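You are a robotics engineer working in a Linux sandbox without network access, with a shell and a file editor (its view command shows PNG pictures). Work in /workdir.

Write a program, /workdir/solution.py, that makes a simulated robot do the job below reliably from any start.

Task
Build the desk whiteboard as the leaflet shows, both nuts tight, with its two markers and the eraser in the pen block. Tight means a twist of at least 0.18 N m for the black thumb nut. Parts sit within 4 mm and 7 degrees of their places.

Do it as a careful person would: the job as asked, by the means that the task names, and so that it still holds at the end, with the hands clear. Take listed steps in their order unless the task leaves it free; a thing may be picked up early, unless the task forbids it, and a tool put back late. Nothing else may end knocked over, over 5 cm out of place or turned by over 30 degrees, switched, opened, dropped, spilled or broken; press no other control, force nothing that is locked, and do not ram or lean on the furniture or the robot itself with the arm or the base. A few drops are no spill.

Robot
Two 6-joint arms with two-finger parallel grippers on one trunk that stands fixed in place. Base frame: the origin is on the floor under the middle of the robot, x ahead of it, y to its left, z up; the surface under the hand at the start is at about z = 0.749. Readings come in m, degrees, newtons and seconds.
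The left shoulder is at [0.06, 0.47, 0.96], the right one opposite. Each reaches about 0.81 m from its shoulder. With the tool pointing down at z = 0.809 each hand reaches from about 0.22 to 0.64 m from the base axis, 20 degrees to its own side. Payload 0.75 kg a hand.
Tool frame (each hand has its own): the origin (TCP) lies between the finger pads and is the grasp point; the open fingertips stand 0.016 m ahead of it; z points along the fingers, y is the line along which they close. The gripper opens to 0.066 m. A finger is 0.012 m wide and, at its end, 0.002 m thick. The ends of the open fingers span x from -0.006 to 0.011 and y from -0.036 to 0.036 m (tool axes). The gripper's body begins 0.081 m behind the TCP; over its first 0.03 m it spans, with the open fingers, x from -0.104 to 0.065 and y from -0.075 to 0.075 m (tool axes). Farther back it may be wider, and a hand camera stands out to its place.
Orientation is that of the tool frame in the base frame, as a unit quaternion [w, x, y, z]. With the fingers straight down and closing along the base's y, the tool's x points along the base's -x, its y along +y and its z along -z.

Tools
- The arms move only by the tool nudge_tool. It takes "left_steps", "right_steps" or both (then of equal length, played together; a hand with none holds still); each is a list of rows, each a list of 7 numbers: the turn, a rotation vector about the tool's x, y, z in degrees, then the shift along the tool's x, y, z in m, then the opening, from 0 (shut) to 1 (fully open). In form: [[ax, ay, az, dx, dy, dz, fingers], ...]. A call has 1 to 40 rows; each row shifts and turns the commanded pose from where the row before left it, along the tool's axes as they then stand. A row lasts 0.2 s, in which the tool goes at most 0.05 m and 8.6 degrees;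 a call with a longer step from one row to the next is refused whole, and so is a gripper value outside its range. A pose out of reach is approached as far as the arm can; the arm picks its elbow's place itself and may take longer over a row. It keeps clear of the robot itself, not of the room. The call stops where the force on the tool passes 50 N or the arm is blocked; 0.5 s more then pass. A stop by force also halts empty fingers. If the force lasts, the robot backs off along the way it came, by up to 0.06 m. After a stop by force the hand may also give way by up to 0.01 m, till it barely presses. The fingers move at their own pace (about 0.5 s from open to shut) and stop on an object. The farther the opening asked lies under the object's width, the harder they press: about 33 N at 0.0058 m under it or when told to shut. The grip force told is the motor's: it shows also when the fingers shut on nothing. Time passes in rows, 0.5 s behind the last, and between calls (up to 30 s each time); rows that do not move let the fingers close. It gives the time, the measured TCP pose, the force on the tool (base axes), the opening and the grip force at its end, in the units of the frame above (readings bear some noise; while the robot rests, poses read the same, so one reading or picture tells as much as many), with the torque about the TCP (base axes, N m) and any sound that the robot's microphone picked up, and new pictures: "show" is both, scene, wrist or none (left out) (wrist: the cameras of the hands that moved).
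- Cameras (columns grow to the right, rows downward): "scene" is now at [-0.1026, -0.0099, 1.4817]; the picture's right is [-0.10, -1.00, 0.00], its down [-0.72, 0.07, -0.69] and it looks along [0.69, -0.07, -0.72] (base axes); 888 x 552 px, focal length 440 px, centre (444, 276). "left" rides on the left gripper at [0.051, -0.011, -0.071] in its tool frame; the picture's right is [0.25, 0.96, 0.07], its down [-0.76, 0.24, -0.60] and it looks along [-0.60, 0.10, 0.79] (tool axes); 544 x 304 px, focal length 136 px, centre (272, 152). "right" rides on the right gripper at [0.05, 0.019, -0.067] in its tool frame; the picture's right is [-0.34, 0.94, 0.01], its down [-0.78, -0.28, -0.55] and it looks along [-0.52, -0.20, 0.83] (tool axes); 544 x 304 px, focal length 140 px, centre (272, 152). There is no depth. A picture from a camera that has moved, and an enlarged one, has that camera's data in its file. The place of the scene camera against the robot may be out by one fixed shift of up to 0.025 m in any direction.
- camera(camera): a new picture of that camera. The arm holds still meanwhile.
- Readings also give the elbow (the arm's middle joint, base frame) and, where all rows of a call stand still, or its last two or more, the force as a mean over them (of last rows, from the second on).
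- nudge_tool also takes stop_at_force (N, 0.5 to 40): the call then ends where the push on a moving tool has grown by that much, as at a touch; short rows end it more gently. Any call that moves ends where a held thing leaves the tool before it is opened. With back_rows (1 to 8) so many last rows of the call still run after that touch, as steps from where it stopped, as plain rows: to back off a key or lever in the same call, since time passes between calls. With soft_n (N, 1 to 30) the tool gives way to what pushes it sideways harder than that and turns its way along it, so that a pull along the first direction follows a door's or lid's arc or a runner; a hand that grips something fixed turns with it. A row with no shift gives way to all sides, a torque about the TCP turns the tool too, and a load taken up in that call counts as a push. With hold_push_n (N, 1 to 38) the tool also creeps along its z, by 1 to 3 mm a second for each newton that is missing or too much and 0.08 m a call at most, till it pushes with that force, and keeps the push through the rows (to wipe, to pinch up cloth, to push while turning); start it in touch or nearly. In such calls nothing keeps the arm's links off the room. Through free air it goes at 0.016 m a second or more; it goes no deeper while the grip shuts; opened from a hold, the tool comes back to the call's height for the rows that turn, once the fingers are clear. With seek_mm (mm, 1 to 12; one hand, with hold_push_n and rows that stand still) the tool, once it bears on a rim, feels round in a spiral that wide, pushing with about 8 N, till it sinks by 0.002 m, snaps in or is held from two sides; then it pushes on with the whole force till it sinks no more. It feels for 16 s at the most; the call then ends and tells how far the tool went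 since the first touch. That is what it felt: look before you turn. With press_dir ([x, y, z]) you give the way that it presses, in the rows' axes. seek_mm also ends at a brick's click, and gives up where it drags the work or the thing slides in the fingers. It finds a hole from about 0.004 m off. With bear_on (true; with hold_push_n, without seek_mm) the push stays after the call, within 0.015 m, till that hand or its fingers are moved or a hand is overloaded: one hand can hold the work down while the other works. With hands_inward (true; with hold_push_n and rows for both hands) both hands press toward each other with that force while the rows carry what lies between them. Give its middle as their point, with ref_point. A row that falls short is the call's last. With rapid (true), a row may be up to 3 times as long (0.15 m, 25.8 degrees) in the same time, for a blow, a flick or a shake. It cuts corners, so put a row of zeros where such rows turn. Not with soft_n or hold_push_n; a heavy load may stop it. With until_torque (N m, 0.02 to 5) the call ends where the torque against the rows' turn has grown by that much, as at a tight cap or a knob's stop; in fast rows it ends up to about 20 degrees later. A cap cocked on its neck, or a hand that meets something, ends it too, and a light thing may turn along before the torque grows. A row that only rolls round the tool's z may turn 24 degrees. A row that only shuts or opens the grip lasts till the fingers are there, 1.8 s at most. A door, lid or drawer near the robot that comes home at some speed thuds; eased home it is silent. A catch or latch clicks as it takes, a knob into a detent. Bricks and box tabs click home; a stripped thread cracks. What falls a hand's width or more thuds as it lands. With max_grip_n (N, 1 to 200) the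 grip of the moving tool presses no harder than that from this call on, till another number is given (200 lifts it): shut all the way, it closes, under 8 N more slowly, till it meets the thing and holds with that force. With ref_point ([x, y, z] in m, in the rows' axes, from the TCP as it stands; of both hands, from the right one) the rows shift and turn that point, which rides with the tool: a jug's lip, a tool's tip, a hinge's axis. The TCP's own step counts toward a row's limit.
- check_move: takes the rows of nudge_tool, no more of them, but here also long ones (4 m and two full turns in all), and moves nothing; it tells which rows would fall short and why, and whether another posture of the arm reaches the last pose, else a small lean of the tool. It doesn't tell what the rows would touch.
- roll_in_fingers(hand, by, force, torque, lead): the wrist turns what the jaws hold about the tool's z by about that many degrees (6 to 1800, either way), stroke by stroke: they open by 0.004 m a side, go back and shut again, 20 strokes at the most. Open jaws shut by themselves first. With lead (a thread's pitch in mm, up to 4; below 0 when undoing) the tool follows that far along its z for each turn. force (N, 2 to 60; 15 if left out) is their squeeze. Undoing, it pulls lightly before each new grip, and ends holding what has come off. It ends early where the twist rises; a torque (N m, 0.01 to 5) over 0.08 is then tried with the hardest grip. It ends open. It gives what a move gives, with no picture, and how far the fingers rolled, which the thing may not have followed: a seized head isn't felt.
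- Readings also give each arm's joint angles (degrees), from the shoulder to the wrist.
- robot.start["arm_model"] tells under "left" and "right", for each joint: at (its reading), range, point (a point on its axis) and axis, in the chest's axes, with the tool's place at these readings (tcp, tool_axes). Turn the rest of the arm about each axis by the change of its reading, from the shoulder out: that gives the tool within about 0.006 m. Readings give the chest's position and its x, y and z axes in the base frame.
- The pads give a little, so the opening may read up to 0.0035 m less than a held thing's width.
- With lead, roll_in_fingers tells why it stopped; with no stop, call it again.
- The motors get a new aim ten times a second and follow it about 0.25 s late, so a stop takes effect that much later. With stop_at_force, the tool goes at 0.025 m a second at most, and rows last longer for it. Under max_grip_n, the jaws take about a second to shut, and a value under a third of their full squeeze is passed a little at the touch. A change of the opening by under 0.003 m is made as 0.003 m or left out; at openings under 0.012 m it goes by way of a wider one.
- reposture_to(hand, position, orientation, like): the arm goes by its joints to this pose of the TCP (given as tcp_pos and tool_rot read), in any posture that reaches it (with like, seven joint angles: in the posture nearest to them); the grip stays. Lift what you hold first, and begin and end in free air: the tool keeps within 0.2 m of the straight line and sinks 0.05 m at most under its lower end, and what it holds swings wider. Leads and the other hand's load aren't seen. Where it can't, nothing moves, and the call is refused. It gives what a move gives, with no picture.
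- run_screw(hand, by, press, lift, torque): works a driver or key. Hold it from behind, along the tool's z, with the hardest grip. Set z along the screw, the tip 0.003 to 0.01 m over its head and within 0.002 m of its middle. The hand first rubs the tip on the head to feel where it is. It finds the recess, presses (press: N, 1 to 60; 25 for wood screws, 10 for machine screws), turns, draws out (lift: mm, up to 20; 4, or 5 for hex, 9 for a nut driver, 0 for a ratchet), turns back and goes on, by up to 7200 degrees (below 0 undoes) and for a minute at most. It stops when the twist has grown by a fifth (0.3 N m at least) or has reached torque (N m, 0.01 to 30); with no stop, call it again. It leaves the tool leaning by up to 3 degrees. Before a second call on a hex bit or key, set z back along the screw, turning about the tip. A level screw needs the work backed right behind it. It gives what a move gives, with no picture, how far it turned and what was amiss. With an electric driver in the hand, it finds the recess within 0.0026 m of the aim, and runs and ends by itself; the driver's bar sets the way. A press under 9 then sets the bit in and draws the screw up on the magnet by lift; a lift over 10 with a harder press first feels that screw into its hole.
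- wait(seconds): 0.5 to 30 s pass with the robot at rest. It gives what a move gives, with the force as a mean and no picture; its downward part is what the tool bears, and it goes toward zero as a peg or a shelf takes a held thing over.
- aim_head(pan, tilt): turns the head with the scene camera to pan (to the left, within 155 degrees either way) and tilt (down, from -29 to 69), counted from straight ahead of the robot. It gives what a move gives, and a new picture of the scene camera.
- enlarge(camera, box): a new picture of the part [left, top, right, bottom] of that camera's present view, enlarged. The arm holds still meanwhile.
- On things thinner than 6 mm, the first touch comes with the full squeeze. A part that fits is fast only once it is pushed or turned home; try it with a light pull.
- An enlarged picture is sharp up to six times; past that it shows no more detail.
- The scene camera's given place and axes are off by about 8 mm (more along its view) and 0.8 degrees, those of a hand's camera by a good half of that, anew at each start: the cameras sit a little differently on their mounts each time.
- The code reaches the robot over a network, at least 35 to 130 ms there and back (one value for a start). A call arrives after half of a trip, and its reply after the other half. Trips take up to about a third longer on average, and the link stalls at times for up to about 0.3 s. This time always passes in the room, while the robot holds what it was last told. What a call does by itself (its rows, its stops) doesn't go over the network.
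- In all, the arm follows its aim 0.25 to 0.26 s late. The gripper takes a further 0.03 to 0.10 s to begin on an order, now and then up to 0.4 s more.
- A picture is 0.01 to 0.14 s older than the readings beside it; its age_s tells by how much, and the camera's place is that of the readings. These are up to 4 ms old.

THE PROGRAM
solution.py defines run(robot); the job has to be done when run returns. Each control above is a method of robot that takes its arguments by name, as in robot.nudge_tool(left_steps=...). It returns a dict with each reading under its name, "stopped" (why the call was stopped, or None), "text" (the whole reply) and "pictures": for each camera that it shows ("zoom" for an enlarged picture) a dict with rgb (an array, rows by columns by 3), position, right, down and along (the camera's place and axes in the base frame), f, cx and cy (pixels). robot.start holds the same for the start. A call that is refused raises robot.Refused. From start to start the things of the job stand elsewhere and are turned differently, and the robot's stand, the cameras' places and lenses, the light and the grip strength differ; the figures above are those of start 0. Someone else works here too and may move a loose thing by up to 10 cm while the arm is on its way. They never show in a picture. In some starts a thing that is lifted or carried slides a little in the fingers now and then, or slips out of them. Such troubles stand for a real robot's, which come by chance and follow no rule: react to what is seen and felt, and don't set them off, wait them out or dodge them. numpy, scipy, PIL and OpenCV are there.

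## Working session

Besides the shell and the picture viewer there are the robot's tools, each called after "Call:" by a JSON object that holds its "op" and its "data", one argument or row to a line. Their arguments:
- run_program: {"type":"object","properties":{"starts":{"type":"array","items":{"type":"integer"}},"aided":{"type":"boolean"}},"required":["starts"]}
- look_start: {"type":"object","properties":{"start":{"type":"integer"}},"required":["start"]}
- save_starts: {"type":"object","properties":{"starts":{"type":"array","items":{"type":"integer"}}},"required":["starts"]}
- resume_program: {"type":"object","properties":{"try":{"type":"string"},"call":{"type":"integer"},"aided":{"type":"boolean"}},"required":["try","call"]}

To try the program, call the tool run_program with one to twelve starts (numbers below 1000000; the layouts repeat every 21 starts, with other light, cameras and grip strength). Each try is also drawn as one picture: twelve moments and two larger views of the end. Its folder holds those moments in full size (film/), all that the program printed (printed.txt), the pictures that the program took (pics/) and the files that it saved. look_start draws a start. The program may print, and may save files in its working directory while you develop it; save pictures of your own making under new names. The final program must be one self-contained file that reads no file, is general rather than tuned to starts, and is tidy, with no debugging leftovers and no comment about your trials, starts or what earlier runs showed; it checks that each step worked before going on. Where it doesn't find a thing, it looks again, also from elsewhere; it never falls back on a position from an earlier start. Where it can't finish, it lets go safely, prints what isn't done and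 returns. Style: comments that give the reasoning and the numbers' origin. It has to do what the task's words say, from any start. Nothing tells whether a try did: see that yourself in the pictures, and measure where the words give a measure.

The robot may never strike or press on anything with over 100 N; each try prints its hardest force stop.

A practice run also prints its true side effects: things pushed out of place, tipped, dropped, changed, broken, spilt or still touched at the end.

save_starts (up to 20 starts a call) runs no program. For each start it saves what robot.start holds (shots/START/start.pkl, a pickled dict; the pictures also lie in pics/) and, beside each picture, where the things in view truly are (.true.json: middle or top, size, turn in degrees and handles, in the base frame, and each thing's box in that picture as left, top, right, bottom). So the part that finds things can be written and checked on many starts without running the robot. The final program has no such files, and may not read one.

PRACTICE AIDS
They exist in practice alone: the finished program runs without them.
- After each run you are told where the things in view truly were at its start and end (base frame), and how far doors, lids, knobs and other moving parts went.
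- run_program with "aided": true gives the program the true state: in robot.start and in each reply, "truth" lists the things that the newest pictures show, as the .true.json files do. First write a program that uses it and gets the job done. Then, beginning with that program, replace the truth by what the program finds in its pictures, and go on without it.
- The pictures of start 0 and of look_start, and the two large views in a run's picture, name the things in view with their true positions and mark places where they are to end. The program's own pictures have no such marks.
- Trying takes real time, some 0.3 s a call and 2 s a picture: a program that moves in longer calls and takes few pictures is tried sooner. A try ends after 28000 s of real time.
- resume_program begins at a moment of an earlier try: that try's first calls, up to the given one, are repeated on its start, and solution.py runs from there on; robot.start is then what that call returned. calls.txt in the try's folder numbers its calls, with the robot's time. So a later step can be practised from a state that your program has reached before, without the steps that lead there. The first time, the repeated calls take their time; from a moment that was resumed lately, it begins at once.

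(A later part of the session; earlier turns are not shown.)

```bash
cd /workdir && cat src/h_plan.py src/i_jobs.py
```

```text
# ----------------------------------------------------------------------------
# Choosing grips. The frame stands at the edge of the arms' reach, so the hands
# have to lean, and a part can often not be built in with the grip (or the arm)
# that takes it up. It then changes hands in the air.
# ----------------------------------------------------------------------------
HOVER = 30.0          # a part is brought this high over where it goes in, and measured there
HANDS_APART = 14.0
ROOMY, SNUG = 15.0, 9.0       # how much wider than a part the fingers are to take it, and to let it go
# Tool axes for closing along a part's x, y or z, before it is leant about that line.
CLOSING = {"x": rz(90 * DEG) @ ry(math.pi), "y": ry(math.pi), "z": rx(90 * DEG) @ ry(90 * DEG)}
# How the open fingers may come round a part: extra opening, tilt and yaw (degrees) against the square grip, cost.
# Where room or reach is short they come askew, and the part turns between them as they shut.
APPROACHES = [(ROOMY, 0, 0, 0), (SNUG, 0, 0, 1), (SNUG, 12, 0, 2), (SNUG, -12, 0, 2), (SNUG, 0, 33, 6), (SNUG, 0, -33, 6)]
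Taking = collections.namedtuple("Taking", "cost arm posture grip square width span opening building")


class Grips:
    """The ways to hold a part: tool poses in its frame (turns x grips), with widths and costs."""

    def __init__(self, part):
        scale, rows = part.shape.scale, []
        for closing, width, point, cost in GRIP_POINTS[part.recipe]:
            # The cork's thin edges are taken deep, or a small slide would lose them. A shallow grip is for flat things.
            depths = ((4 * (width == CORK), 0), (-3, 3))
            for lean, roll, (depth, dislike) in itertools.product(range(0, 360, 15), (0, math.pi), depths):
                T = pose(scale * np.array(point), CLOSING[closing] @ ry(lean * DEG) @ rz(roll)) @ pose(depth * EZ - PAD)
                rows.append((T, scale * width, cost + dislike, depth >= 0))
        T, self.width, self.cost, self.deep = (np.array(column) for column in zip(*rows))
        self.turns = np.array([turned_about(np.eye(4), part.shape.middle * EZ, R) for R in TURNS[part.recipe]])
        self.T = self.turns[:, None] @ T


def along_y(closing, width, z, ys, reach, cost=0.0):
    """Grip points along a part; one that is reach off the middle costs 1, as the weight then twists it."""
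    return [(closing, width, (0, y, z), cost + (y / reach) ** 2) for y in ys]


GRIP_POINTS = {
    post_shape: [(c, 18, (0, 0, z), ((z - 110) / 60) ** 2) for c in "xy" for z in (45, 80, 110, 140, 175)],
    rail_shape: [p for c in "xz" for p in along_y(c, RAIL, RAIL / 2, (0, 20, 40, 65), 40)],
    cork_shape: along_y("x", 6, CORK - 11, (0, 25, 50, 75, 105), 50) + along_y("z", CORK, CORK / 2, (0, 20, 40, 60), 35),
    panel_shape: along_y("x", 6, PANEL - 11, (0, 25, 50, 75), 35),
    bar_shape: along_y("x", 20, BAR / 2, (0, 15, 45, 70), 35) + along_y("z", BAR, BAR / 2, (0, 15, 45), 35, 1),
    sign_shape: along_y("x", 12.3, 25, (0, 18, 34), 30) + along_y("z", 27, 22.5, (0, 12), 30, 0.5),
    nut_shape: [("y", 26, (0, 0, 10.5), 0)],
    block_shape: along_y("x", 36, 18, (0, 30, -30, 55, -55, 75, -75, 90, -90), 50),
    marker_shape: [("y", 13.3, (0, 0, z), abs(z - 75) / 30) for z in (50, 78, 98)],
    eraser_shape: (along_y("x", 25.6, 22, (0, 18), 20) + along_y("y", 59.6, 22, (0,), 20, 1)
                   + along_y("z", 32, 16, (0, 18), 20, 0.5)),
}
# The turns that leave a part as good as it was.
ONE_WAY, TWO_WAYS = [np.eye(3)], [np.eye(3), rz(math.pi)]
FOUR_WAYS, ROUND = TWO_WAYS + [rx(math.pi), ry(math.pi)], [rz(k * 15 * DEG) for k in range(24)]
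TURNS = {post_shape: ONE_WAY, rail_shape: FOUR_WAYS, cork_shape: FOUR_WAYS, panel_shape: FOUR_WAYS,
         bar_shape: TWO_WAYS, sign_shape: TWO_WAYS, nut_shape: ROUND, block_shape: ONE_WAY,
         marker_shape: ROUND, eraser_shape: TWO_WAYS}


def rate(arm, ways, gaps, fixed, flips=SIDES, least=1.5):
    """Cost (inf: no good) and first posture of each way, which is a few tool poses along one movement."""
    shape, ways = ways.shape[:-3], ways.reshape((-1,) + ways.shape[-3:])
    gaps = np.broadcast_to(gaps, shape).ravel()
    best, first = np.full(len(ways), np.inf), np.zeros((len(ways), 6))
    for flip in flips:
        q = backward(arm.base, ways, flip)
        spare, room = ease(q).min(1), np.full(len(q), least + 12.0)
        swing = np.abs(np.diff(q, axis=1)).max((1, 2))
        left = np.flatnonzero((spare > 2) & (swing < 50 * DEG))
        for k in range(q.shape[1])[::-1]:
            boxes = arm_boxes(arm.base, q[left, k], gaps[left])
            extra = 0 if k else 4        # free travel ends at the first pose, some millimetres off
            room[left] = np.minimum(room[left], clearance(boxes, fixed, least + 12 + extra) - extra)
            left = left[room[left] > least]
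        left = left[np.minimum(own_room(q[left, 0]), own_room(q[left, -1])) > 3]
        stretch = np.maximum(38 - q[left, :, 2].min(1) / DEG, 0) / 3
        cost = stretch + 12 / spare[left] + 5 / (room[left] - least + 1) + swing[left] + 0.3 * (flip < 0)
        better = cost < best[left]
        best[left[better]], first[left[better]] = cost[better], q[left[better], 0]
    return best.reshape(shape), first.reshape(shape + (6,))


def best_swing(cell, nut, width):
    """The arm and the tool poses (nut's frame, one a row) of the longest clockwise stroke, and its stand-off."""
    fixed, options = cell.obstacles(without=[nut]), []
    turns = poses(np.zeros(3), about(2, -np.arange(0, 360, 8) * DEG))
    for arm, lean, flip in itertools.product(cell.arms, range(-90, 91, 15), SIDES):
        # Leaning fingers take hold higher up, or their lower corners would sweep the bar.
        T = turns @ pose((10.5 + 3.3 * math.sin(abs(lean) * DEG)) * EZ, CLOSING["y"] @ ry(lean * DEG)) @ pose(-PAD)
        cost, q = rate(arm, nut.T @ np.stack([back(T), T], 1), width, fixed, (flip,))
        good = (cost < 7) & (np.abs(q - np.roll(q, -1, 0)).max(1) < 20 * DEG)
        rows = np.cumprod([np.roll(good, -k) for k in range(38)], axis=0).sum(0)
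        k = rows.argmax()
        if rows[k] > 3:
            options.append((50 / rows[k] + (lean / 55) ** 2, arm, np.roll(T, -k, 0)[:rows[k]], q[k]))
    if not options:
        raise Setback("no hand can turn the nut")
    return min(options, key=lambda option: option[0])[1:]


class Plan:
    """What each grip on a part is worth to each arm, for taking it up and for building it in."""

    def __init__(self, cell, job):
        self.cell, self.job, self.part = cell, job, job.part
        self.grips = grips = Grips(job.part)
        self.fixed = cell.obstacles(without=[job.part])
        self.own = placed(np.eye(4), job.part.shape.hulls)
        self.cost = np.where(clearance(hand_boxes(grips.T[0], grips.width + ROOMY), self.own) > 5, grips.cost, np.inf)
        self.building = {arm: self.cost + self.rate_building(arm, grips.T, grips.width)[0].min(0) for arm in cell.arms}

    def stand_off(self, T, width):
        """Where the hand waits before these grips: far enough back for the errors of free travel."""
        by = np.full(T.shape[:-2] + (1,), 42.0)
        for _ in range(4):
            by += 15 * (clearance(hand_boxes(back(T, by), width + ROOMY), self.own) < 12).reshape(by.shape)
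        return back(T, by)

    def rate_building(self, arm, T, width):
        """Cost, first posture and the best of the job's ways to end (height over the seat, pitch)."""
        job, shape = self.job, T.shape[:-2]
        best, first, end = np.full(shape, np.inf), np.zeros(shape + (6,)), np.zeros(shape + (2,))
        away = inverse(T[0]) @ self.stand_off(T[0], width)
        for low, pitch, dislike in job.endings():
            way = [job.guide(h, low, pitch) @ T for h in np.linspace(job.depth + HOVER, low, 3 + int(job.depth / 50))]
            way = np.stack(way[:-1] + [way[-1] @ away, back(way[-1], 20), way[-1]], -3)
            cost, q = rate(arm, way, np.minimum(width + SNUG, OPEN), self.fixed)
            better = cost + dislike < best
            best[better], first[better], end[better] = cost[better] + dislike, q[better], (low, pitch)
        return best, first, end

    def takings(self):
        """The ways to take the part up, the cheapest first."""
        grips, found = self.grips, []
        square, away = self.part.T @ grips.T, inverse(grips.T[0]) @ self.stand_off(grips.T[0], grips.width)
        pads = (square @ pose(PAD))[..., :3, 3]
        for roomy, tilt, yaw, dislike in APPROACHES:
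            if found and min(taking.cost for taking in found) < dislike + 3:
                break
            T = square @ turned_about(np.eye(4), PAD, rx(tilt * DEG))
            T = poses(pads - pads @ rz(-yaw * DEG), np.broadcast_to(rz(yaw * DEG), T[..., :3, :3].shape)) @ T
            cosine = np.minimum((T[..., :3, 1] * square[..., :3, 1]).sum(-1), 1)
            span = (grips.width + 14 * np.sqrt(1 - cosine ** 2)) / cosine      # a fingertip is 14 mm wide
            way, opening = np.stack([T @ away, up(T, self.job.lift), back(T, 15), T], -3), np.minimum(span + roomy, OPEN)
            extra = self.cost + np.where(span < OPEN - 5, dislike, np.inf)
            for failed in self.part.bad_grips:
                extra += 4 * (np.abs((T - failed) * [50, 50, 50, 1]).max((-1, -2)) < 20)
            for arm in self.cell.arms:
                cost, q = rate(arm, way, opening, self.fixed)
                cost += extra
                found += [Taking(cost[k], arm, q[k], inverse(self.part.T) @ T[k], grips.T[k], grips.width[k[1]], span[k],
                                 opening[k], self.building[arm][k[1]])
                          for k in zip(cost.argmin(0), itertools.count()) if cost[k] < np.inf]
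        return sorted(found, key=lambda taking: taking.cost)

    def outlook(self):
        """What the whole job will roughly cost."""
        changed = min(cost.min() for cost in self.building.values()) + (8 if self.part.recipe is not nut_shape else np.inf)
        return min((taking.cost + min(taking.building, changed) for taking in self.takings()), default=np.inf)

    def meeting(self, giver, held, width, worth):
        """The best hand-over from these grips: (cost, which of them, taker's grip, width, both postures)."""
        taker = self.cell.other(giver)
        good = np.flatnonzero(self.grips.deep & (worth < worth.min() + 5))
        turn, grip = (k.ravel() for k in np.meshgrid(range(len(self.grips.turns)), good))
        T, widths = self.grips.T[turn, grip], self.grips.width[grip]
        leaving = joined([hand_boxes(back(held, by), width + ROOMY) for by in (0, 25, 50)])
        apart = np.minimum(*(clearance(hand_boxes(back(T, by), widths + ROOMY), leaving, 40) for by in (0, 35)))
        order = np.argsort(np.where(apart > HANDS_APART, worth[grip] + 40 / np.maximum(apart, 1), np.inf))
        for k in order[:min(6, (apart > HANDS_APART).sum())]:
            found = self.meeting_place(giver, taker, (held, T[k]), (width + ROOMY, widths[k] + ROOMY))
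            if found:
                return 4 + worth[grip[k]] + 40 / apart[k] + 0.3 * found[0], T[k], widths[k], found[1:]
        return np.inf, None, None, None

    def meeting_place(self, giver, taker, grips, gaps, count=1200):
        # High over the desk, between the arms, in any attitude.
        R = Rotation.random(count, RANDOM).as_matrix()
        middle = RANDOM.uniform((360, -80, 1030), (470, 80, 1150), (count, 3))
        H = poses(middle - R @ (grips[0] + grips[1])[:3, 3] / 2, R)
        # A long part is measured best when it lies across the scene camera's view.
        along = H[:, :3, np.argmax(self.part.shape.high - self.part.shape.low)]
        cost, postures = 4 * (along * unit(middle - self.cell.eye.T[:3, 3])).sum(1) ** 2, []
        for arm, G, gap in zip((giver, taker), grips, gaps):
            way = [H @ G, H @ self.stand_off(G, gap - ROOMY)]
            own, q = rate(arm, np.stack(way if arm is giver else way[::-1], -3), gap, self.fixed, least=25)
            # Turning the forearm over takes time, and a hand that points up hides nothing but strains nothing either.
            cost, postures = cost + own + 0.3 * np.abs(q[:, 3]) + 0.1 * np.abs(q[:, 5]), postures + [q]
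            keep = np.isfinite(cost)
            H, cost, postures = H[keep], cost[keep], [q[keep] for q in postures]
        for k in np.argsort(cost)[:8]:
            a, b = (arm_boxes(arm.base, q[k], gap) for arm, q, gap in zip((giver, taker), postures, gaps))
            if clearance(a, b)[0] > HANDS_APART and clearance(placed(H[k], self.part.shape.hulls), self.fixed)[0] > 25:
                return cost[k], postures[0][k], postures[1][k]
        return None

    def onward(self, arm, held, width, patient):
        """A hand-over that leads on from a grip; if patient, also by way of a grip that is then handed back."""
        found = self.meeting(arm, held, width, self.building[self.cell.other(arm)])
        worth = self.cost + RANDOM.uniform(0, 2, len(self.cost))
        for _ in range(12 if patient and found[0] == np.inf else 0):
            cost, *between = self.meeting(arm, held, width, worth)
            if cost < np.inf:
                cost += self.onward(self.cell.other(arm), *between[:2], False)[0]
            if cost < found[0]:
                found = (cost, *between)
            worth = self.cost + RANDOM.uniform(0, 4, len(self.cost))
        return found

    def first_grip(self):
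        """The taking from which the part gets to its place most easily."""
        takings = self.takings()
        options = [(np.inf, None)] + [(taking.cost + taking.building, taking) for taking in takings]
        direct = min(option[0] for option in options)  #DEV
        for patient in (False, True) if self.part.recipe is not nut_shape else ():
            least = 6.5 + min(b.min() for b in self.building.values()) + 7 * patient
            for taking in takings[:4 if patient else 30]:
                if taking.cost + least < min(option[0] for option in options):
                    options.append((taking.cost + self.onward(taking.arm, taking.square, taking.width, patient)[0], taking))
        cost, taking = min(options, key=lambda option: option[0])
        self.cell.robot.say("  plan", self.part.name, "direct %.1f take %.1f" % (direct, takings[0].cost if takings else np.inf), "build", np.array([b.min() for b in self.building.values()]), "best %.1f" % cost, *((taking.arm.name, apply(taking.grip, PAD), "z", taking.grip[:3, 2], "y", taking.grip[:3, 1], "span %.0f" % taking.span) if taking else ()))  #DEV
        if cost == np.inf:
            raise Setback(f"no grip on the {self.part.name} leads to its place")
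        return taking


POST_PLAY = spread(0.2, [0.6, 0.6, 1])      # a post leans in its socket, by up to 3 mm at its top


class Job:
    """How one part is built in. Sizes are nominal; seat(h) is the part's pose h mm over its place."""

    DEPTH = 0.0        # how far it goes in
    SLIDES = (0,)      # how much of that it may slide by itself, where no hand fits any more
    GENTLE = 20.0      # a slide that is this long costs 1 in the choice of the grip
    PITCHES = (0,)     # by how many degrees the hand may tip up about the part, once its mates guide it
    LIFT = 30.0        # how far it is raised straight when it is taken up
    LEAD_IN = (1.0, 1.0)     # how near, along the foot's x and y, its keys have to come
    PRESS = 8.0        # the command goes this far past the seat; the arm gives about 0.7 N for each mm
    KEYS = [(0, 0, 0)]       # the spots of the part that meet their mates first

    def __init__(self, cell, part, mates, place):
        self.cell, self.part, self.mates, self.place = cell, part, mates, place
        self.depth, self.lift = cell.scale * self.DEPTH, self.LIFT

    def seat(self, height):
        return self.mates[0].T @ pose(self.cell.scale * self.place[:3, 3] + height * EZ, self.place[:3, :3])

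    def endings(self):
        return [(low, pitch * DEG, (low / self.GENTLE) ** 2 + pitch / 25) for low in self.SLIDES for pitch in self.PITCHES]

    def guide(self, height, low, pitch):
        """The frame that the grip follows on the way in. The hand tips up over the last 60 mm."""
        return self.seat(height) @ pose(R=ry(pitch * np.clip(1 - (height - low) / 60, 0, 1)))

    def entry(self, start, end):
        """The way from one height to another on which the part meets its mates: pairs of height and side step."""
        return [(height, np.eye(4)) for height in np.linspace(start, end, 7)]

    def bearer(self):
        return self.mates[0]

    def keys(self, T):
        return apply(T, self.cell.scale * np.array(self.KEYS, float))

    def height(self):
        """How high the part's highest key is over its seat."""
        return (self.keys(self.part.T) - self.keys(self.seat(0)))[:, 2].max()

    def sideways(self, step=np.eye(4)):
        """How far its keys are off their way in, as a share of what the lead-ins take."""
        miss = (self.keys(self.part.T) - self.keys(self.seat(self.height()) @ step)) @ self.cell.foot.T[:3, :2]
        return np.linalg.norm(miss / self.LEAD_IN, axis=1).max()

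    def loose_mates(self):
        """The parts that take this one, with how far they may have moved since they were last measured."""
        return {m: POST_PLAY if m.recipe is post_shape else spread([1 + m.sways] * 2 + [0.3], 0.3)
                for m in self.mates if m in self.cell.parts}


class RestJob(Job):
    """A part is set down on the framing board, to be taken up again."""

    PRESS, LEAD_IN, SLIDES, GENTLE = 2.5, (4.0, 4.0), (0, 4, 8), 2.5


class PostJob(Job):
    DEPTH, LIFT = SOCKET_TOP - PLATE, 45.0


class SlatJob(Job):
    """Rails, cork and panel run down the grooves of both posts."""

    # Let go more than 30 mm up, a slat see-saws on the lower finger till its ends leave the grooves.
    SLIDES, PITCHES, KEYS = (0, 8, 16, 24), (0, 15, 25, 35), [(0, side * SPAN / 2, 0) for side in SIDES]

    def __init__(self, cell, part, mates, place):
        super().__init__(cell, part, mates, place)
        self.depth = cell.scale * (self.DEPTH or POST_TOP - place[2, 3])

    def seat(self, height):
        z = self.cell.scale * (self.place[2, 3] - PLATE) + height
        left, right = (apply(post.T, z * EZ) for post in self.mates)
        across = left - right
        return pose((left + right) / 2, rz(math.atan2(-across[0], across[1])))

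    def bearer(self):
        return self.cell.foot

    def entry(self, start, end):
        # Lengthwise there is 0.8 mm of play and no lead-in. So the left end goes in first, 2 mm short of
        # its groove's bottom; pushed against that, it leaves the right end all the play there is.
        if self.DEPTH:
            return super().entry(start, end)
        stations = np.array([(start + 5, -1.6, -2.4), (start - 3, -1.6, -2.4), (start - 3, 2.6, -2.4),
                             (start - 13, 2.6, -2.4), (end, 0, 0)])
        rows = np.array([np.interp(range(15), (0, 4, 7, 11, 14), column) for column in stations.T]).T
        return [(height, pose(y * EY, rx(roll * DEG))) for height, y, roll in rows]


class PanelJob(SlatJob):
    SLIDES, PITCHES = range(0, 57, 8), (0,)


class BarJob(SlatJob):
    DEPTH, SLIDES, PITCHES, KEYS = POST_LENGTH - POST_BODY, (0, 14), (0,), [(0, side * STUD_Y, 0) for side in SIDES]


class SignJob(Job):
    DEPTH, KEYS = PEG, [(0, side * 30, 0) for side in SIDES]


class NutJob(Job):
    """A nut slides half way down its stud; there the thread begins."""

    THREAD = 5.0
    DEPTH, PRESS = POST_LENGTH - POST_BODY - BAR - THREAD, 3.0

    def loose_mates(self):
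        # The stud itself is small and shiny, but the bar goes where it goes.
        post, bar = self.mates
        holes = apply(bar.T, self.cell.scale * np.array([(0, side * STUD_Y, BAR) for side in SIDES]))
        bar.T = shifted(bar.T, min(self.seat(-self.THREAD)[:3, 3] - holes, key=norm))
        bar.attach(post)
        return {post: POST_PLAY, bar: doubt_about(bar, self.seat(0), spread(0.4, [0.5, 0.5, 1]))}


class BlockJob(Job):
    DEPTH, KEYS = PIN_TOP - PLATE, [(0, side * PIN_Y, 0) for side in SIDES]


class MarkerJob(Job):
    DEPTH, LIFT = 24.0, 42.0


class EraserJob(Job):
    DEPTH, KEYS = 12.0, [(0, side * 29, 0) for side in SIDES]


# The leaflet, step by step: the part, how it goes in, the steps whose parts take it (none: the foot), its place on them.
STEPS = {
    "left post": ("post", PostJob, [], pose((FRAME_X, POST_Y, PLATE))),
    "right post": ("post", PostJob, [], pose((FRAME_X, -POST_Y, PLATE), rz(math.pi))),
    "lower rail": ("rail", SlatJob, ["left post", "right post"], pose(SOCKET_TOP * EZ)),
    "cork": ("cork", SlatJob, ["left post", "right post"], pose((SOCKET_TOP + RAIL) * EZ)),
    "upper rail": ("rail", SlatJob, ["left post", "right post"], pose((SOCKET_TOP + RAIL + CORK) * EZ)),
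    "panel": ("panel", PanelJob, ["left post", "right post"], pose((SOCKET_TOP + 2 * RAIL + CORK) * EZ)),
    "bar": ("bar", BarJob, ["left post", "right post"], pose(POST_TOP * EZ)),
    "sign": ("sign", SignJob, ["bar"], pose((BAR - PEG) * EZ)),
    "left nut": ("nut", NutJob, ["left post", "bar"], pose((0, STUD_Y - POST_Y, POST_BODY + BAR + NutJob.THREAD))),
    "right nut": ("nut", NutJob, ["right post", "bar"], pose((0, STUD_Y - POST_Y, POST_BODY + BAR + NutJob.THREAD))),
    "block": ("block", BlockJob, [], pose((PIN_X, 0, PLATE))),
    "eraser": ("eraser", EraserJob, ["block"], pose((0, POCKET_Y, BLOCK - EraserJob.DEPTH))),
    "blue marker": ("blue marker", MarkerJob, ["block"], pose((0, HOLE_YS[0], BLOCK - MarkerJob.DEPTH))),
    "red marker": ("red marker", MarkerJob, ["block"], pose((0, HOLE_YS[1], BLOCK - MarkerJob.DEPTH))),
}
```

```bash
cd /workdir && cat src/f_cell.py
```

```text
# ----------------------------------------------------------------------------
# The cell: arms, cameras and parts in one model. All that rests on the desk,
# and the scene camera too, is placed against the framing board (its frame is
# that of the foot at its place); the calibration says where that is for the arms.
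# ----------------------------------------------------------------------------
class Calibration:
    """Board pose, scale and each arm's errors, from where the cameras saw themselves against the board."""

    # Per arm: the joints' zeros, the camera on its bracket and the shoulder's place.
    ARM = np.r_[np.array([1.2, 0.5, 0.4, 3, 1.5, 3]) * DEG, [4] * 3, [0.4 * DEG] * 3, [1.5] * 3]
    # Board place, yaw and scale come first; the task gives the desk's height to 1 cm.
    DOUBT = np.r_[300, 300, 10, 0.5, 0.05, ARM, ARM]
    UNMODELLED = spread(0.45, 0.13)

    def __init__(self, cell):
        self.cell, self.sights = cell, []
        self.told_eye = cell.eye.T
        self.begin = np.r_[cell.board.T[:2, 3], 749 + BOARD, heading(cell.board.T), 0.97, np.zeros(30)]
        self.x = self.begin.copy()
        self.solve()

    def of_arm(self, x, arm):
        part = x[5:20] if arm.side > 0 else x[20:]
        return part[:6], twisted(arm.mount, part[6:12]), shifted(arm.nominal, part[12:])

    def misses(self, x, sights):
        def in_room(T):
            return pose(x[:3], rz(x[3])) @ poses(T[..., :3, 3] * x[4], T[..., :3, :3])

        out = np.zeros((len(sights) + 1, 6))
        out[-1] = twist_between(in_room(self.unscaled(self.cell.eye.T)), self.told_eye)
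        for arm in self.cell.arms:
            own = [k for k, sight in enumerate(sights) if sight[0] is arm]
            if own:
                zero, mount, base = self.of_arm(x, arm)
                seen = in_room(np.array([sights[k][2] for k in own])) @ inverse(mount)
                out[own] = twist_between(seen, forward(base, np.array([sights[k][1] for k in own]) + zero))
        return out

    def slopes(self, sights):
        here = self.misses(self.x, sights)
        steps = 1e-4 * self.DOUBT
        return here, np.stack([self.misses(self.x + step, sights) - here for step in np.diag(steps)], -1) / steps

    def unscaled(self, T):
        local = inverse(self.cell.board.T) @ T
        return pose(local[:3, 3] / self.cell.scale, local[:3, :3])

    def sight(self, arm, cov):
        return arm, arm.read, self.unscaled(arm.camera.T), np.linalg.inv(cov + self.UNMODELLED)

    def solve(self):
        # The scene camera's told place: 8 mm and 0.8 degrees off, and shifted by up to 25 mm.
        weights = np.array([s[3] for s in self.sights] + [np.linalg.inv(spread(15, 0.8))])
        for n in range(7):
            miss, J = self.slopes(self.sights)
            # A picture that was matched wrongly must not count: weigh down what stays far off.
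            size = np.einsum("ni,nij,nj->n", miss, weights, miss)
            W = weights / (1 + size / (20 * 10 ** max(0, 4 - n)))[:, None, None]
            self.cov = np.linalg.inv(np.einsum("nia,nib->ab", J, W @ J) + np.diag(self.DOUBT ** -2.0))
            self.x -= self.cov @ (np.einsum("nia,nij,nj->a", J, W, miss) + (self.x - self.begin) / self.DOUBT ** 2)
        self.cell.board.T = pose(self.x[:3], rz(self.x[3]))
        self.cell.rescale(self.x[4])
        for arm in self.cell.arms:
            arm.zero, arm.camera.local, arm.base = self.of_arm(self.x.copy(), arm)
            arm.root = arm.base
            arm.place_hand()

    def carry(self, shift):
        """The board has been pushed: against it, all that the cameras saw before has moved by this."""
        change = self.unscaled(shift @ self.cell.board.T)
        self.sights = [(arm, q, change @ T, weight) for arm, q, T, weight in self.sights]
        self.solve()

    def doubt(self, arm):
        """Covariance of that hand's pose against the board."""
        J = self.slopes([self.sight(arm, 0)])[1][0]
        return J @ self.cov @ J.T + self.UNMODELLED


def sliding(mm, degrees):
    return spread([mm, mm, 0.02], [0.01, 0.01, degrees])


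def put_back(places):
    for body, local in places.items():
        body.local = local


def block_of(hulls):
    shape = Shape()
    shape.boxes = np.column_stack([hulls, np.zeros(len(hulls))])
    return shape.done()


class Cell:
    LINK_SHAPES = [block_of(hulls) for hulls in ARM_HULLS]
    DECK = Body("deck", block_of(TRUNK[:3]))

    def __init__(self, robot):
        self.robot, self.scale = robot, 0.97
        self.arms = [Arm(robot, "left"), Arm(robot, "right")]
        self.board = Part("framing board", board_shape, self.scale)
        self.foot = Part("foot", foot_shape, self.scale, self.board)
        data = robot.start["pictures"]["scene"]
        self.eye = Camera("scene", data, camera_pose(data), self.board)
        self.parts, self.calibration = [], None

    def other(self, arm):
        return self.arms[arm is self.arms[0]]

    def things(self):
        return [self.foot, self.board] + [p for p in self.parts if p.found]

    def resting(self):
        return [b for b in self.things() if self.board in b.chain()]

    def landmarks(self):
        return [b for b in self.resting() if not b.sways]

    def rescale(self, scale):
        for body in self.parts + [self.eye]:
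            if self.board in body.chain():
                body.local = pose(body.local[:3, 3] * scale / self.scale, body.local[:3, :3])
        for body in self.parts + [self.foot, self.board]:
            body.shape = made(body.recipe, scale)
        self.scale = scale

    def spot(self, x, y, z):
        return apply(self.board.T, self.scale * np.stack([x, y, z], -1))

    # Seeing.

    def occluders(self):
        robot = []
        for arm in self.arms:
            *frames, tool = links(arm.root, arm.q)
            robot += [Body("link", shape, T, margin=4) for shape, T in zip(self.LINK_SHAPES, frames)]
            camera = np.r_[apply(arm.camera.local, -14 * EZ), 12, 12, 12]
            robot.append(Body("hand", block_of(np.vstack([fingers(arm.gap), PALM[:3], camera])), None, arm.hand, 0.5))
        return self.things() + robot + [self.DECK]

    def snap(self, camera, points=None, most=6.0, border=12):
        """A picture, enlarged at most so many times, that just takes in these points."""
        lens = camera.lens
        if points is not None:
            uv = np.clip(lens.project(np.reshape(points, (-1, 3)))[0], 0, lens.size)
            zoom = min(most, (lens.size / (np.ptp(uv, axis=0) + 2 * border)).min())
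            if zoom > 1.15:
                half = lens.size / zoom / 2
                middle = np.clip((uv.min(0) + uv.max(0)) / 2, half, lens.size - half)
                reply = self.robot.enlarge(camera=camera.name, box=np.r_[middle - half, middle + half].tolist())
                return Picture(reply["pictures"]["zoom"], camera)
        return Picture(self.robot.camera(camera=camera.name)["pictures"][camera.name], camera)

    def read_arms(self):
        """Read both arms anew; tells how far a hand has moved since its last reading."""
        before, reply = [arm.hand.T for arm in self.arms], self.robot.wait(seconds=0.5)
        for arm in self.arms:
            arm.note(reply)
        return max(norm((T - arm.hand.T)[:3, 3]) for T, arm in zip(before, self.arms))

    def still_pictures(self, views):
        # A joint that sticks may give way by millimetres seconds later; the pictures then don't belong together.
        for _ in range(3):
            pictures = [self.snap(*view) for view in views]
            if self.read_arms() < 0.5:
                break
            self.robot.say("    crept")  #DEV
        return pictures

    def sight(self, arm):
        """Find the hand against the things on the desk, and let the calibration learn from it."""
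        doubt = 2 * self.calibration.doubt(arm) + spread(1, 0.3)
        pictures, things, others = [self.snap(arm.camera)], self.landmarks(), self.occluders()
        fit = Fit(pictures, things, others, {arm.hand: doubt}, tries=60 if doubt[0, 0] > 30 else 12, spacing=6)
        if fit.support()[1] > 60:
            points = np.vstack([p.points for p in fit.probes])
            nearest = np.argsort(np.linalg.norm(points - arm.camera.T[:3, 3], axis=1))[:len(points) // 2]
            pictures.append(self.snap(arm.camera, np.median(points[nearest], axis=0), 1.8))
            fit = Fit(pictures, things, others, {arm.hand: spread(2, 0.5)}, tries=4, spacing=7)
            good = fit.support()[0] > 0.52
            self.robot.fitlog("sight", fit, pictures, str(twist_between(forward(arm.root, arm.q), arm.hand.T) * [1, 1, 1, 57, 57, 57]))  #DEV
            if good:
                self.calibration.sights.append(self.calibration.sight(arm, 4 * fit.cov))
                self.calibration.solve()
                return True
        arm.place_hand()
        return False

    def follow_foot(self, picture=None):
        """The foot only lies on the board, and a few newtons slide it."""
        picture = picture or self.snap(self.eye, around(corners(self.foot), 10))
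        before = self.foot.T  #DEV
        fit = Fit([picture], [self.foot], self.occluders(), {self.foot: sliding(3, 1.2)}, spacing=6)
        self.robot.say("    foot", tw(before, self.foot.T)[[0, 1, 5]], tw(self.board.T, self.foot.T)[[0, 1, 5]], "%.2f %d" % fit.support())  #DEV

    def follow_board(self, picture):
        """The board is heavier, but loose as well. The scene camera stays put, so it tells of a shift."""
        before, others = self.eye.T, self.occluders()
        still = Fit([picture], [self.board], others, {}, tries=1, spacing=6)
        moved = Fit([picture], [self.board], others, {self.eye: doubt_about(self.eye, self.board.T, sliding(8, 1.5))}, spacing=6)
        if moved.support()[0] > still.support()[0] + 0.06:
            self.robot.say("  BOARD MOVED", tw(self.eye.T @ inverse(before) @ self.board.T, self.board.T), still.support(), moved.support())  #DEV
            self.calibration.carry(self.eye.T @ inverse(before))
        else:
            self.eye.T = before

    def survey(self, priors, views, mishap=None):
        """Measure the bodies in priors in new pictures, and the hands that see or hold them as well.

        mishap ({body: covariance}) is a rare, bigger move; it is believed where it fits clearly better."""
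        pictures, others = self.still_pictures(views), self.occluders()
        involved = {node for body in [*priors, *(p.camera for p in pictures)] for node in body.chain()}
        arms = [arm for arm in self.arms if arm.hand in involved]
        seen = [*priors, *(b for b in self.landmarks() if b not in priors)]
        priors = {**priors, **{arm.hand: arm.doubt + arm.play() for arm in arms}}
        before = {node: node.local for node in priors}
        fit = Fit(pictures, seen, others, priors, tries=10, spacing=7)
        if mishap:
            usual = {node: node.local for node in priors}
            put_back(before)
            rare = Fit(pictures, seen, others, {**priors, **mishap}, tries=24, spacing=7)
            body = list(mishap)[0]; self.robot.say("    usual %.2f %d rare %.2f %d" % (*fit.support(body), *rare.support(body)), "merit %.1f %.1f" % (fit.merit(), rare.merit()), tw(usual[body], body.local))  #DEV
            if rare.merit() > fit.merit() + 5:
                fit = rare
            else:
                put_back(usual)
        self.robot.fitlog("survey " + self.robot.tag, Fit(pictures, self.things(), others, {}, tries=1), pictures, " ".join("%s %.2f %d" % (b.name, *fit.support(b)) for b in priors if b.shape) + "".join(" trim" + str(tw(forward(a.base, a.q), a.hand.T)) for a in arms))  #DEV
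        for arm in arms:
            arm.trim()
        return fit

    # Moving.

    def obstacles(self, arm=None, without=()):
        """All that stands in an arm's way; with arm None, the other arm is left out."""
        sets = [placed(np.eye(4), TRUNK)]
        if self.board.found:
            sets += [boxes_of([b for b in self.resting() if b not in without]), placed(self.board.T, surroundings(self.scale))]
            sets += [placed(T, part.shape.hulls) for part in self.parts if part not in without for T in part.haunts]
        else:
            sets.append(placed(np.eye(4), spans((200, 1200, -1200, 1200, 0, 1000))))      # no part stands higher
        if arm:
            other = self.other(arm)
            sets.append(arm_boxes(other.root, other.q, other.gap, other.load if other.load not in without else None, 4))
        return joined(sets)

    def go(self, arm, goal, margin=28.0, pace=0.85):
        """Free travel to a posture. Close to its ends the way may be as narrow as they are."""
        arm.root, arm.way_out = arm.base, None
        arm.place_hand()
        if arm.lost_track:
            arm.reposture(arm.q)
        start, fixed = arm.planned, self.obstacles(arm)
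        gap = arm.gap if arm.load else max(arm.gap, arm.opening)

        def room(q):
            return clearance(arm_boxes(arm.root, q, gap, arm.load), fixed, margin + 1)

        ends = np.array([start, goal])
        narrow = np.minimum(room(ends) - 1.5, 0.4 * margin)
        least = min(0, slack(ends).min() - 1)

        def free(a, b):
            q = a + np.linspace(0, 1, int(np.abs(b - a) @ LEVER / 22) + 2)[:, None] * (b - a)
            away = np.linalg.norm((q[:, None] - ends) * LEVER, axis=2)
            need = np.minimum(margin, (narrow + 0.15 * away).min(1))
            return (slack(q).min() >= least and (room(q[::4]) >= need[::4]).all() and (room(q) >= need).all()
                    and own_room(q, arm.load).min() > 0)

        def exits(q):
            T = forward(arm.root, q)
            return [backward(arm.root, up(back(T, a), b), np.sign(q[4])) for a, b in ((50, 0), (0, 70), (50, 90), (30, 200))]

        while not (corners := route(start, goal, free, exits)):
            margin, narrow = 0.65 * margin, np.minimum(narrow, 0.26 * margin)
            if margin < 10:
                raise Setback(f"the {arm.name} arm has no free way")
        arm.bias = arm.bias * math.exp(-norm((goal - start) * LEVER) / 400)
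        arm.travel(corners, pace * (0.7 if arm.load else 1))
        arm.way_out = forward(arm.root, goal)
        if self.calibration:
            arm.doubt = 3 * self.calibration.doubt(arm) + spread(0.5, 0.1)

    def park(self, arm):
        # Out to its side, where it hides nothing from the scene camera and leaves the desk to the other arm.
        q = np.array([12 * arm.side, -20, 100, 0, 75, 0]) * DEG
        if arm.flip < 0:
            q[3:5] = math.copysign(150 * DEG, arm.planned[3]), -q[4]
        q[5] = np.clip(arm.planned[5], -2.5, 2.5)
        if norm((q - arm.planned) * LEVER) > 60:
            self.go(arm, q)

    def viewpoints(self, arm, targets, distances, margin, count=400):
        """Random postures from which the hand's camera looks down on one of the targets."""
        target = np.reshape(targets, (-1, 3))[RANDOM.integers(np.size(targets) // 3, size=count)]
        R = (about(2, RANDOM.uniform(-math.pi, math.pi, count)) @ about(1, RANDOM.uniform(95, 180, count) * DEG)
             @ about(2, RANDOM.uniform(-math.pi, math.pi, count)))
        # The fingers fill the bottom of the picture, so the target is put a little over its middle.
        sight = R @ arm.mount[:3, :3] @ unit(np.array([0, -0.3, 1]))
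        T = poses(target - RANDOM.uniform(*distances, (count, 1)) * sight - R @ arm.mount[:3, 3], R)
        q = np.vstack([backward(arm.base, T[sight[:, 2] < -0.6], flip) for flip in SIDES])
        q = q[ease(q) > 5]
        q = q[own_room(q) > 5]
        return q[clearance(arm_boxes(arm.base, q, OPEN, arm.load), self.obstacles(arm), margin + 1) > margin]

    def tour(self, arm):
        """Look at the board from postures that differ widely, till the arm's errors are known."""
        targets = [self.spot(x, arm.side * y, 0) for x in (-110, -50, 10) for y in (-20, 80, 180, 260)]
        been, good = [], sum(sight[0] is arm for sight in self.calibration.sights)
        for _ in range(18):
            margin = 35 + 45 / (1 + good) ** 2
            q = self.viewpoints(arm, targets, (170, 280), margin, 900)
            way = np.abs(q - arm.planned).max(1) + 0.5 * (q[:, 4] * arm.flip < 0)
            news = np.linalg.norm((q[:, None] - np.array(been)) * [2, 2, 1.5, 0.8, 1, 0.6], axis=2).min(1) if been else 0
            been.append(q[np.argmax(np.minimum(news, 2.2) - 0.5 * way)])
            self.go(arm, been[-1], margin - 5)
            good += self.sight(arm)
            if good >= 10:
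                return self.park(arm)
        raise Setback(f"the {arm.name} hand's camera does not make out the board")
```

```bash
cd /workdir && cat src/e_arm.py src/c_kit.py
```

```text
OPEN = 66.0
# A joint sags under the arm's weight, and its friction, which grows with that load, holds it behind
# its command. Degrees per N m, degrees, degrees per N m: fitted to commands against readings, they
# tell where the hand comes to rest to about a millimetre.
SAG = np.array([0, 0.14, 0.108, 0.48, 0.33, 4]) * DEG
STICK = np.array([0.12, 0.06, 0.33, 0.13, 0.18, 0.19]) * DEG
RUB = np.array([0, 0.091, 0.02, 0.1, 0, 0]) * DEG


def burden(q):
    """The torque of the arm's weight on each joint (N m), from a lumped mass on each long link and the hand."""
    _, fore, rolled, _, tool = links(np.eye(4), q)
    J, torque = joint_twists(np.eye(4), q), np.zeros(6)
    for kg, point, joints in ((0.8, 0.7 * fore[:3, 3], 2), (0.75, 0.35 * fore[:3, 3] + 0.65 * rolled[:3, 3], 3),
                              (0.9, apply(tool, (-8, 0, -105)), 6)):
        x, y, _ = point - tool[:3, 3]
        torque[:joints] -= 9.81e-3 * kg * (J[2] + J[3] * y - J[4] * x)[:joints]
    return torque


class Setback(Exception):
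    """A step did not work; the caller may try it another way."""


class Arm:
    """One arm: its command, its readings and where its hand truly is."""

    def __init__(self, robot, name):
        self.robot, self.name = robot, name
        self.side = 1 if name == "left" else -1
        self.nominal = pose((60, 470 * self.side, 960))
        self.base = self.root = self.nominal      # calibrated shoulder; the same, trimmed for the place at hand
        self.zero = np.zeros(6)                   # true joint angles less the read ones
        self.aim = self.from_readings(robot.start["arm_model"][name]["at"])
        self.wish, self.drive, self.bias = self.aim, np.zeros(6), np.zeros(6)
        self.opening, self.load, self.lost_track = OPEN, None, True
        self.way_out = None                       # a pose in free air, a straight line away from the work at hand
        self.hand, self.doubt = Body(name + " hand"), spread(10, 4)
        self.note(robot.start)
        data = robot.start["pictures"][name]
        self.mount = inverse(forward(self.nominal, self.aim)) @ camera_pose(data)
        self.camera = Camera(name, data, self.mount, self.hand)

    @property
    def q(self):
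        return self.read + self.zero

    @property
    def planned(self):
        return self.wish + self.zero

    @property
    def flip(self):
        return 1 if self.planned[4] > 0 else -1

    def from_readings(self, angles):
        return np.array(angles)[[0, 1, 3, 4, 5, 6]] * np.array([-self.side, 1, 1, -self.side, 1, -self.side]) * DEG

    def to_readings(self, q):
        angles = q / DEG * np.array([-self.side, 1, 1, -self.side, 1, -self.side])
        return np.insert(angles, 2, 0).tolist()

    def note(self, reply):
        # Joints read to 0.1 degrees (1 mm at the hand), the tool's place to 0.1 mm: use both.
        q = self.from_readings(reply[self.name + "_joint angles"])
        w, x, y, z = reply[self.name + "_tool_rot"]
        told = pose(1000 * np.array(reply[self.name + "_tcp_pos"]), Rotation.from_quat([x, y, z, w]).as_matrix())
        J, weight = joint_twists(self.nominal, q), 1 / np.r_[[0.1] * 3, [0.06 * DEG] * 3] ** 2
        miss = twist_between(forward(self.nominal, q), told)
        self.read = q + np.linalg.solve((J.T * weight) @ J + np.eye(6) / (0.04 * DEG) ** 2, J.T @ (weight * miss))
        self.gap = 1000 * reply[self.name + "_finger_gap"]
        self.force = np.array(reply[self.name + "_ft_force"])
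        self.torque = np.array(reply[self.name + "_ft_torque"])
        self.place_hand()

    def place_hand(self):
        self.hand.T = forward(self.root, self.q)

    def trim(self):
        """Take over a hand pose that pictures have corrected, for the moves close by."""
        self.root = self.hand.T @ inverse(forward(self.root, self.q)) @ self.root
        self.doubt = spread(0.6, 0.15)

    def play(self):
        """Covariance of the hand from the waist: its zero error fades as the elbow straightens from 35 degrees."""
        fade = np.clip((40 - self.q[2] / DEG) / 20, 0, 1)
        swing = joint_twists(self.root, self.q)[:, 0] * (0.05 * DEG + 0.7 * fade * abs(self.zero[0]))
        return np.outer(swing, swing)

    def posture(self, T):
        return backward(self.root, T, self.flip)

    def send(self, aims, **options):
        """One row of nudge_tool for each aim, or more where a step is too long for one."""
        steps, last = [], self.aim
        for aim in aims:
            step = twist_between(forward(self.nominal, last), forward(self.nominal, aim))
            n = 1 + int(max(norm(step[:3]) / 49, norm(step[3:]) / (8.4 * DEG)))
            steps += [last + (aim - last) * (k + 1) / n for k in range(n)]
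            last = aim
        for first in range(0, len(steps), 40):
            path = forward(self.nominal, np.array([self.aim] + steps[first:first + 40]))
            rows = [np.r_[rotation_vector(S[:3, :3]) / DEG, S[:3, 3] / 1000, self.opening / OPEN].tolist()
                    for S in inverse(path[:-1]) @ path[1:]]
            reply = self.robot.nudge_tool(**{self.name + "_steps": rows}, **options)
            self.aim = steps[first:first + 40][-1]
            self.note(reply)
            if reply["stopped"]:
                # The command now stands somewhere near the hand; only a move to a given pose makes it known again.
                self.aim = self.wish = self.read
                self.lost_track = True
                raise Setback(f"the {self.name} arm was stopped: {reply['stopped']}")

    def aim_for(self, q):
        """The command that brings the joints to q next, against friction and sag."""
        wish = q - self.zero
        self.drive = np.clip(self.drive + (wish - self.wish) / (0.1 * DEG), -1, 1)
        self.wish = wish
        load = burden(wish)
        return wish + (STICK + RUB * np.abs(load)) * self.drive - SAG * load - self.bias

    def follow(self, postures, learn=0.0, **options):
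        """Go through these postures, one a row. In free air, learn a share of what is missed at the end."""
        self.send([self.aim_for(q) for q in postures], **options)
        self.learn(learn)

    def learn(self, share):
        self.bias = self.bias + share * np.clip(self.read - self.wish, -1.5 * DEG, 1.5 * DEG)

    def leg(self, a, b, pace):
        """Postures along a straight leg in joint space; pace 1 is a row's limit."""
        t = np.linspace(0, 1, 41)
        T = forward(self.root, a + t[:, None] * (b - a))
        step = twist_between(T[:-1], T[1:])
        rows = np.maximum(np.linalg.norm(step[:, :3], axis=1) / 47, np.linalg.norm(step[:, 3:], axis=1) / (8 * DEG))
        rows = np.r_[0, np.cumsum(np.maximum(rows, np.abs(b - a).max() / 40 / (14 * DEG)))]
        return [a + s * (b - a) for s in np.interp(eased(rows[-1] / pace) * rows[-1], rows, t)]

    def line(self, goal, step=8.0, start=None):
        """Postures along a straight line of the tool, at about so many mm a row."""
        start = forward(self.root, self.planned) if start is None else start
        way = twist_between(start, goal)
        postures = [self.posture(twisted(start, s * way)) for s in eased((norm(way[:3]) + 200 * norm(way[3:])) / step)]
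        if np.abs(np.diff([self.posture(start)] + postures, axis=0)).max() > 25 * DEG:
            raise Setback(f"the {self.name} arm can't follow a straight line here")
        return postures

    def arrive(self, goal, onward, good, tries=5):
        """Come to rest at a pose, as if on the way onward from there, till good() holds.

        A short correction only makes the joints stick and jump. So each of them is drawn back a
        little and brought in the same way again, which repeats to about 0.6 mm."""
        q = self.posture(goal)
        run = q - self.posture(shifted(goal, -onward))
        run = np.copysign(np.maximum(np.abs(run), 0.22 * DEG), run)
        for n in range(tries):
            self.follow([q - k * run for k in (0.7, 1, 1, 0.55, 0.2, 0)], 0.35)
            self.robot.say("    arrive", tw(goal, self.hand.T), "bias", self.bias / DEG)  #DEV
            if good():
                return True
        return False

    def reposture(self, q):
        aim = self.aim_for(q)
        T = forward(self.nominal, aim)
        x, y, z, w = Rotation.from_matrix(T[:3, :3]).as_quat().tolist()
        self.note(self.robot.reposture_to(hand=self.name, position=(T[:3, 3] / 1000).tolist(),
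                                          orientation=[w, x, y, z], like=self.to_readings(aim)))
        self.aim, self.lost_track = aim, False

    def travel(self, corners, pace):
        # Rows leave the posture to the arm, which may choose another one where the wrist passes
        # straight (the two rolls then share an axis). That stretch is made by the joints.
        rows = []
        for a, b in zip(corners, corners[1:]):
            if a[4] * b[4] < 0:
                before, after = (a + np.clip((k * np.sign(a[4]) * 12 * DEG - a[4]) / (b[4] - a[4]), 0, 1) * (b - a)
                                 for k in SIDES)
                self.follow(rows + self.leg(a, before, pace))
                self.reposture(after)
                rows, a = [], after
            rows += self.leg(a, b, pace)
        self.follow(rows, 0.3)

    def grip(self, opening, **options):
        self.opening = float(np.clip(opening, 0, OPEN))
        self.send([self.aim] * 2, **options)


def eased(rows):
    """Shares of a way for about that many rows at full speed, with a soft start and end."""
    n = int(math.ceil(rows + 1.2))
    speed = np.minimum(1, np.minimum(np.arange(n) + 1, n - np.arange(n)) / 2.5)
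    return np.cumsum(speed) / speed.sum()


# ----------------------------------------------------------------------------
# The kit, measured from enlarged pictures. All parts share one scale, a few
# percent off these figures, which is measured anew on the board. Each part's
# frame lies as in the finished whiteboard: origin in the middle of its
# underside, x away from the robot, y to the left, z up. The foot's frame, with
# z = 0 on the framing board, is the one that places are given in.
# ----------------------------------------------------------------------------
PLATE, SOCKET_TOP, FRAME_X, POST_Y, STUD_Y = 16.0, 42.0, 35.0, 120.0, 123.0
POST_BODY, POST_LENGTH, SPAN = 195.4, 218.4, 232.4
RAIL, CORK, PANEL, BAR = 14.0, 35.0, 105.0, 12.0
PIN_X, PIN_Y, PIN_TOP = -36.0, 88.0, 34.0
BLOCK, PEG, BOARD = 28.0, 9.0, 9.0
HOLE_YS, POCKET_Y = (56.0, 16.0), -39.3
POST_TOP = PLATE + POST_BODY
SIDES = (1, -1)


def foot_shape(shape):
    shape.box(0, 0, 0, PLATE, 130, 300, 3.7)
    for side in SIDES:
        shape.box(FRAME_X, side * POST_Y, PLATE, SOCKET_TOP, 29, 29)
        shape.opening(FRAME_X, side * POST_Y, SOCKET_TOP, 21.5, 21.5)
        shape.rod(PIN_X, side * PIN_Y, PLATE, PIN_TOP - 1.6, 4)


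def board_shape(shape):
    shape.box(-60, 0, -BOARD, 0, 320, 760, 1.7)
    for x in (40, -40):                                 # holders of the posts
        shape.box(x, 350, 0, 26, 31.3, 31.3)
        shape.opening(x, 350, 26, 22, 22)
    for x in (-120, -185):                              # holders of the markers
        shape.box(x, 350, 0, 28, 30, 30)
        shape.ring(x, 350, 28, 7.9)
    for x in (10, -130):                                # bearers under the rails and the bar
        shape.box(x, 240, 0, 10, 9.6, 140)
    for x, y, side in itertools.product((20, -140), (-270, -335), SIDES):
        shape.box(x, y + side * 8.5, 0, 13.5, 24, 10)   # slots of the cork and the panel
    shape.box(-188, -170, 0, 14, 23.5, 83.5)            # holder of the sign


def post_shape(shape):
    # The groove faces -y. It is 7 wide and opens to 10.2 at the top.
    def section(half):
        return [(9, -9), (9, 9), (-9, 9), (-9, -9), (-half, -9), (-half, -3), (half, -3), (half, -9)]

    shape.outline(section(5.1), POST_BODY)
    shape.outline(section(3.5), 0)
    for x, y in section(3.5):
        shape.edge((x, y, 0), (x, y, POST_BODY - 2))
    shape.solid(0, 3, 0, POST_BODY, 18, 12)
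    for side in SIDES:
        shape.solid(side * 6.25, -6, 0, POST_BODY - 1, 5.5, 6)
    shape.rod(0, STUD_Y - POST_Y, POST_BODY, POST_LENGTH - 1.2, 3, rings=(0,))
    shape.ring(0, STUD_Y - POST_Y, POST_LENGTH, 2)


def rail_shape(shape):
    # The tongues at its ends are 5.9 thick, and 4.4 at their bevelled top and bottom.
    half = [(7, 110.4), (2.2, 110.4), (2.2, SPAN / 2)]
    half += [(-x, y) for x, y in half[::-1]]
    section = half + [(-x, -y) for x, y in half]
    for z in (0, RAIL):
        shape.outline(section, z)
    for x, y in section:
        x = math.copysign(max(abs(x), 2.95), x)
        shape.edge((x, y, 0.7), (x, y, RAIL - 0.7))
    shape.solid(0, 0, 0, RAIL, RAIL, 220.8)
    for side in SIDES:
        shape.solid(0, side * (SPAN + 220.8) / 4, 0, RAIL, 5.9, (SPAN - 220.8) / 2)


def cork_shape(shape):
    shape.box(0, 0, 0, CORK, 6, SPAN)


def panel_shape(shape):
    shape.box(0, 0, 0, PANEL, 6, SPAN)


def bar_shape(shape):
    shape.box(0, 0, 0, BAR, 20, 272)
    for y, side, z in itertools.product((30, STUD_Y), SIDES, (0, BAR)):
        shape.ring(0, side * y, z, 4.5)


def sign_shape(shape):
    shape.box(0, 0, PEG, 36, 12.3, 90.2, 1.6)
    for side in SIDES:
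        shape.rod(0, side * 30, 0, PEG, 3, rings=(0,))


def nut_shape(shape):
    shape.rod(0, 0, 3, 15, 13)
    shape.rod(0, 0, 0, 3, 8, rings=(0,))
    for z in (0, 15):
        shape.ring(0, 0, z, 3.25)


def block_shape(shape):
    shape.box(0, 0, 0, BLOCK, 36, 200)
    for side, z in itertools.product(SIDES, (0, BLOCK)):
        shape.ring(0, side * PIN_Y, z, 4.7)
    for y in HOLE_YS:
        shape.ring(0, y, BLOCK, 7.1)
    shape.opening(0, POCKET_Y, BLOCK, 30.4, 63)


def marker_shape(shape):
    shape.rod(0, 0, 0, 68, 6.45, rings=(0,))
    shape.rod(0, 0, 68, 112, 6.9)


def eraser_shape(shape):
    shape.box(0, 0, 7, 32, 25.6, 59.6, 1.9)
    shape.box(0, 0, 0, 7, 25.4, 58.6)


def made(recipe, scale):
    shape = Shape(scale)
    recipe(shape)
    return shape.done()


class Part(Body):
    def __init__(self, name, recipe, scale, parent=None):
        super().__init__(name, made(recipe, scale), None, parent)
        self.recipe, self.found = recipe, False
        self.sways = False      # it leans or has play, and so is no landmark
        self.bad_grips = []     # tool poses at which the fingers did not get it
        self.mirages = []       # where the scene camera seemed to show it, and a close look did not
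        self.haunts = []        # where it was lost from sight: the arms keep clear till it is surely elsewhere

    def lose(self):
        self.found = False
        self.haunts.append(self.T)


# The loose parts, the easiest to find first: what is known can't be taken for anything else.
KIT = [("block", block_shape), ("blue marker", marker_shape), ("red marker", marker_shape), ("cork", cork_shape),
       ("panel", panel_shape), ("eraser", eraser_shape), ("sign", sign_shape), ("bar", bar_shape),
       ("rail", rail_shape), ("rail", rail_shape), ("post", post_shape), ("post", post_shape),
       ("nut", nut_shape), ("nut", nut_shape)]
```

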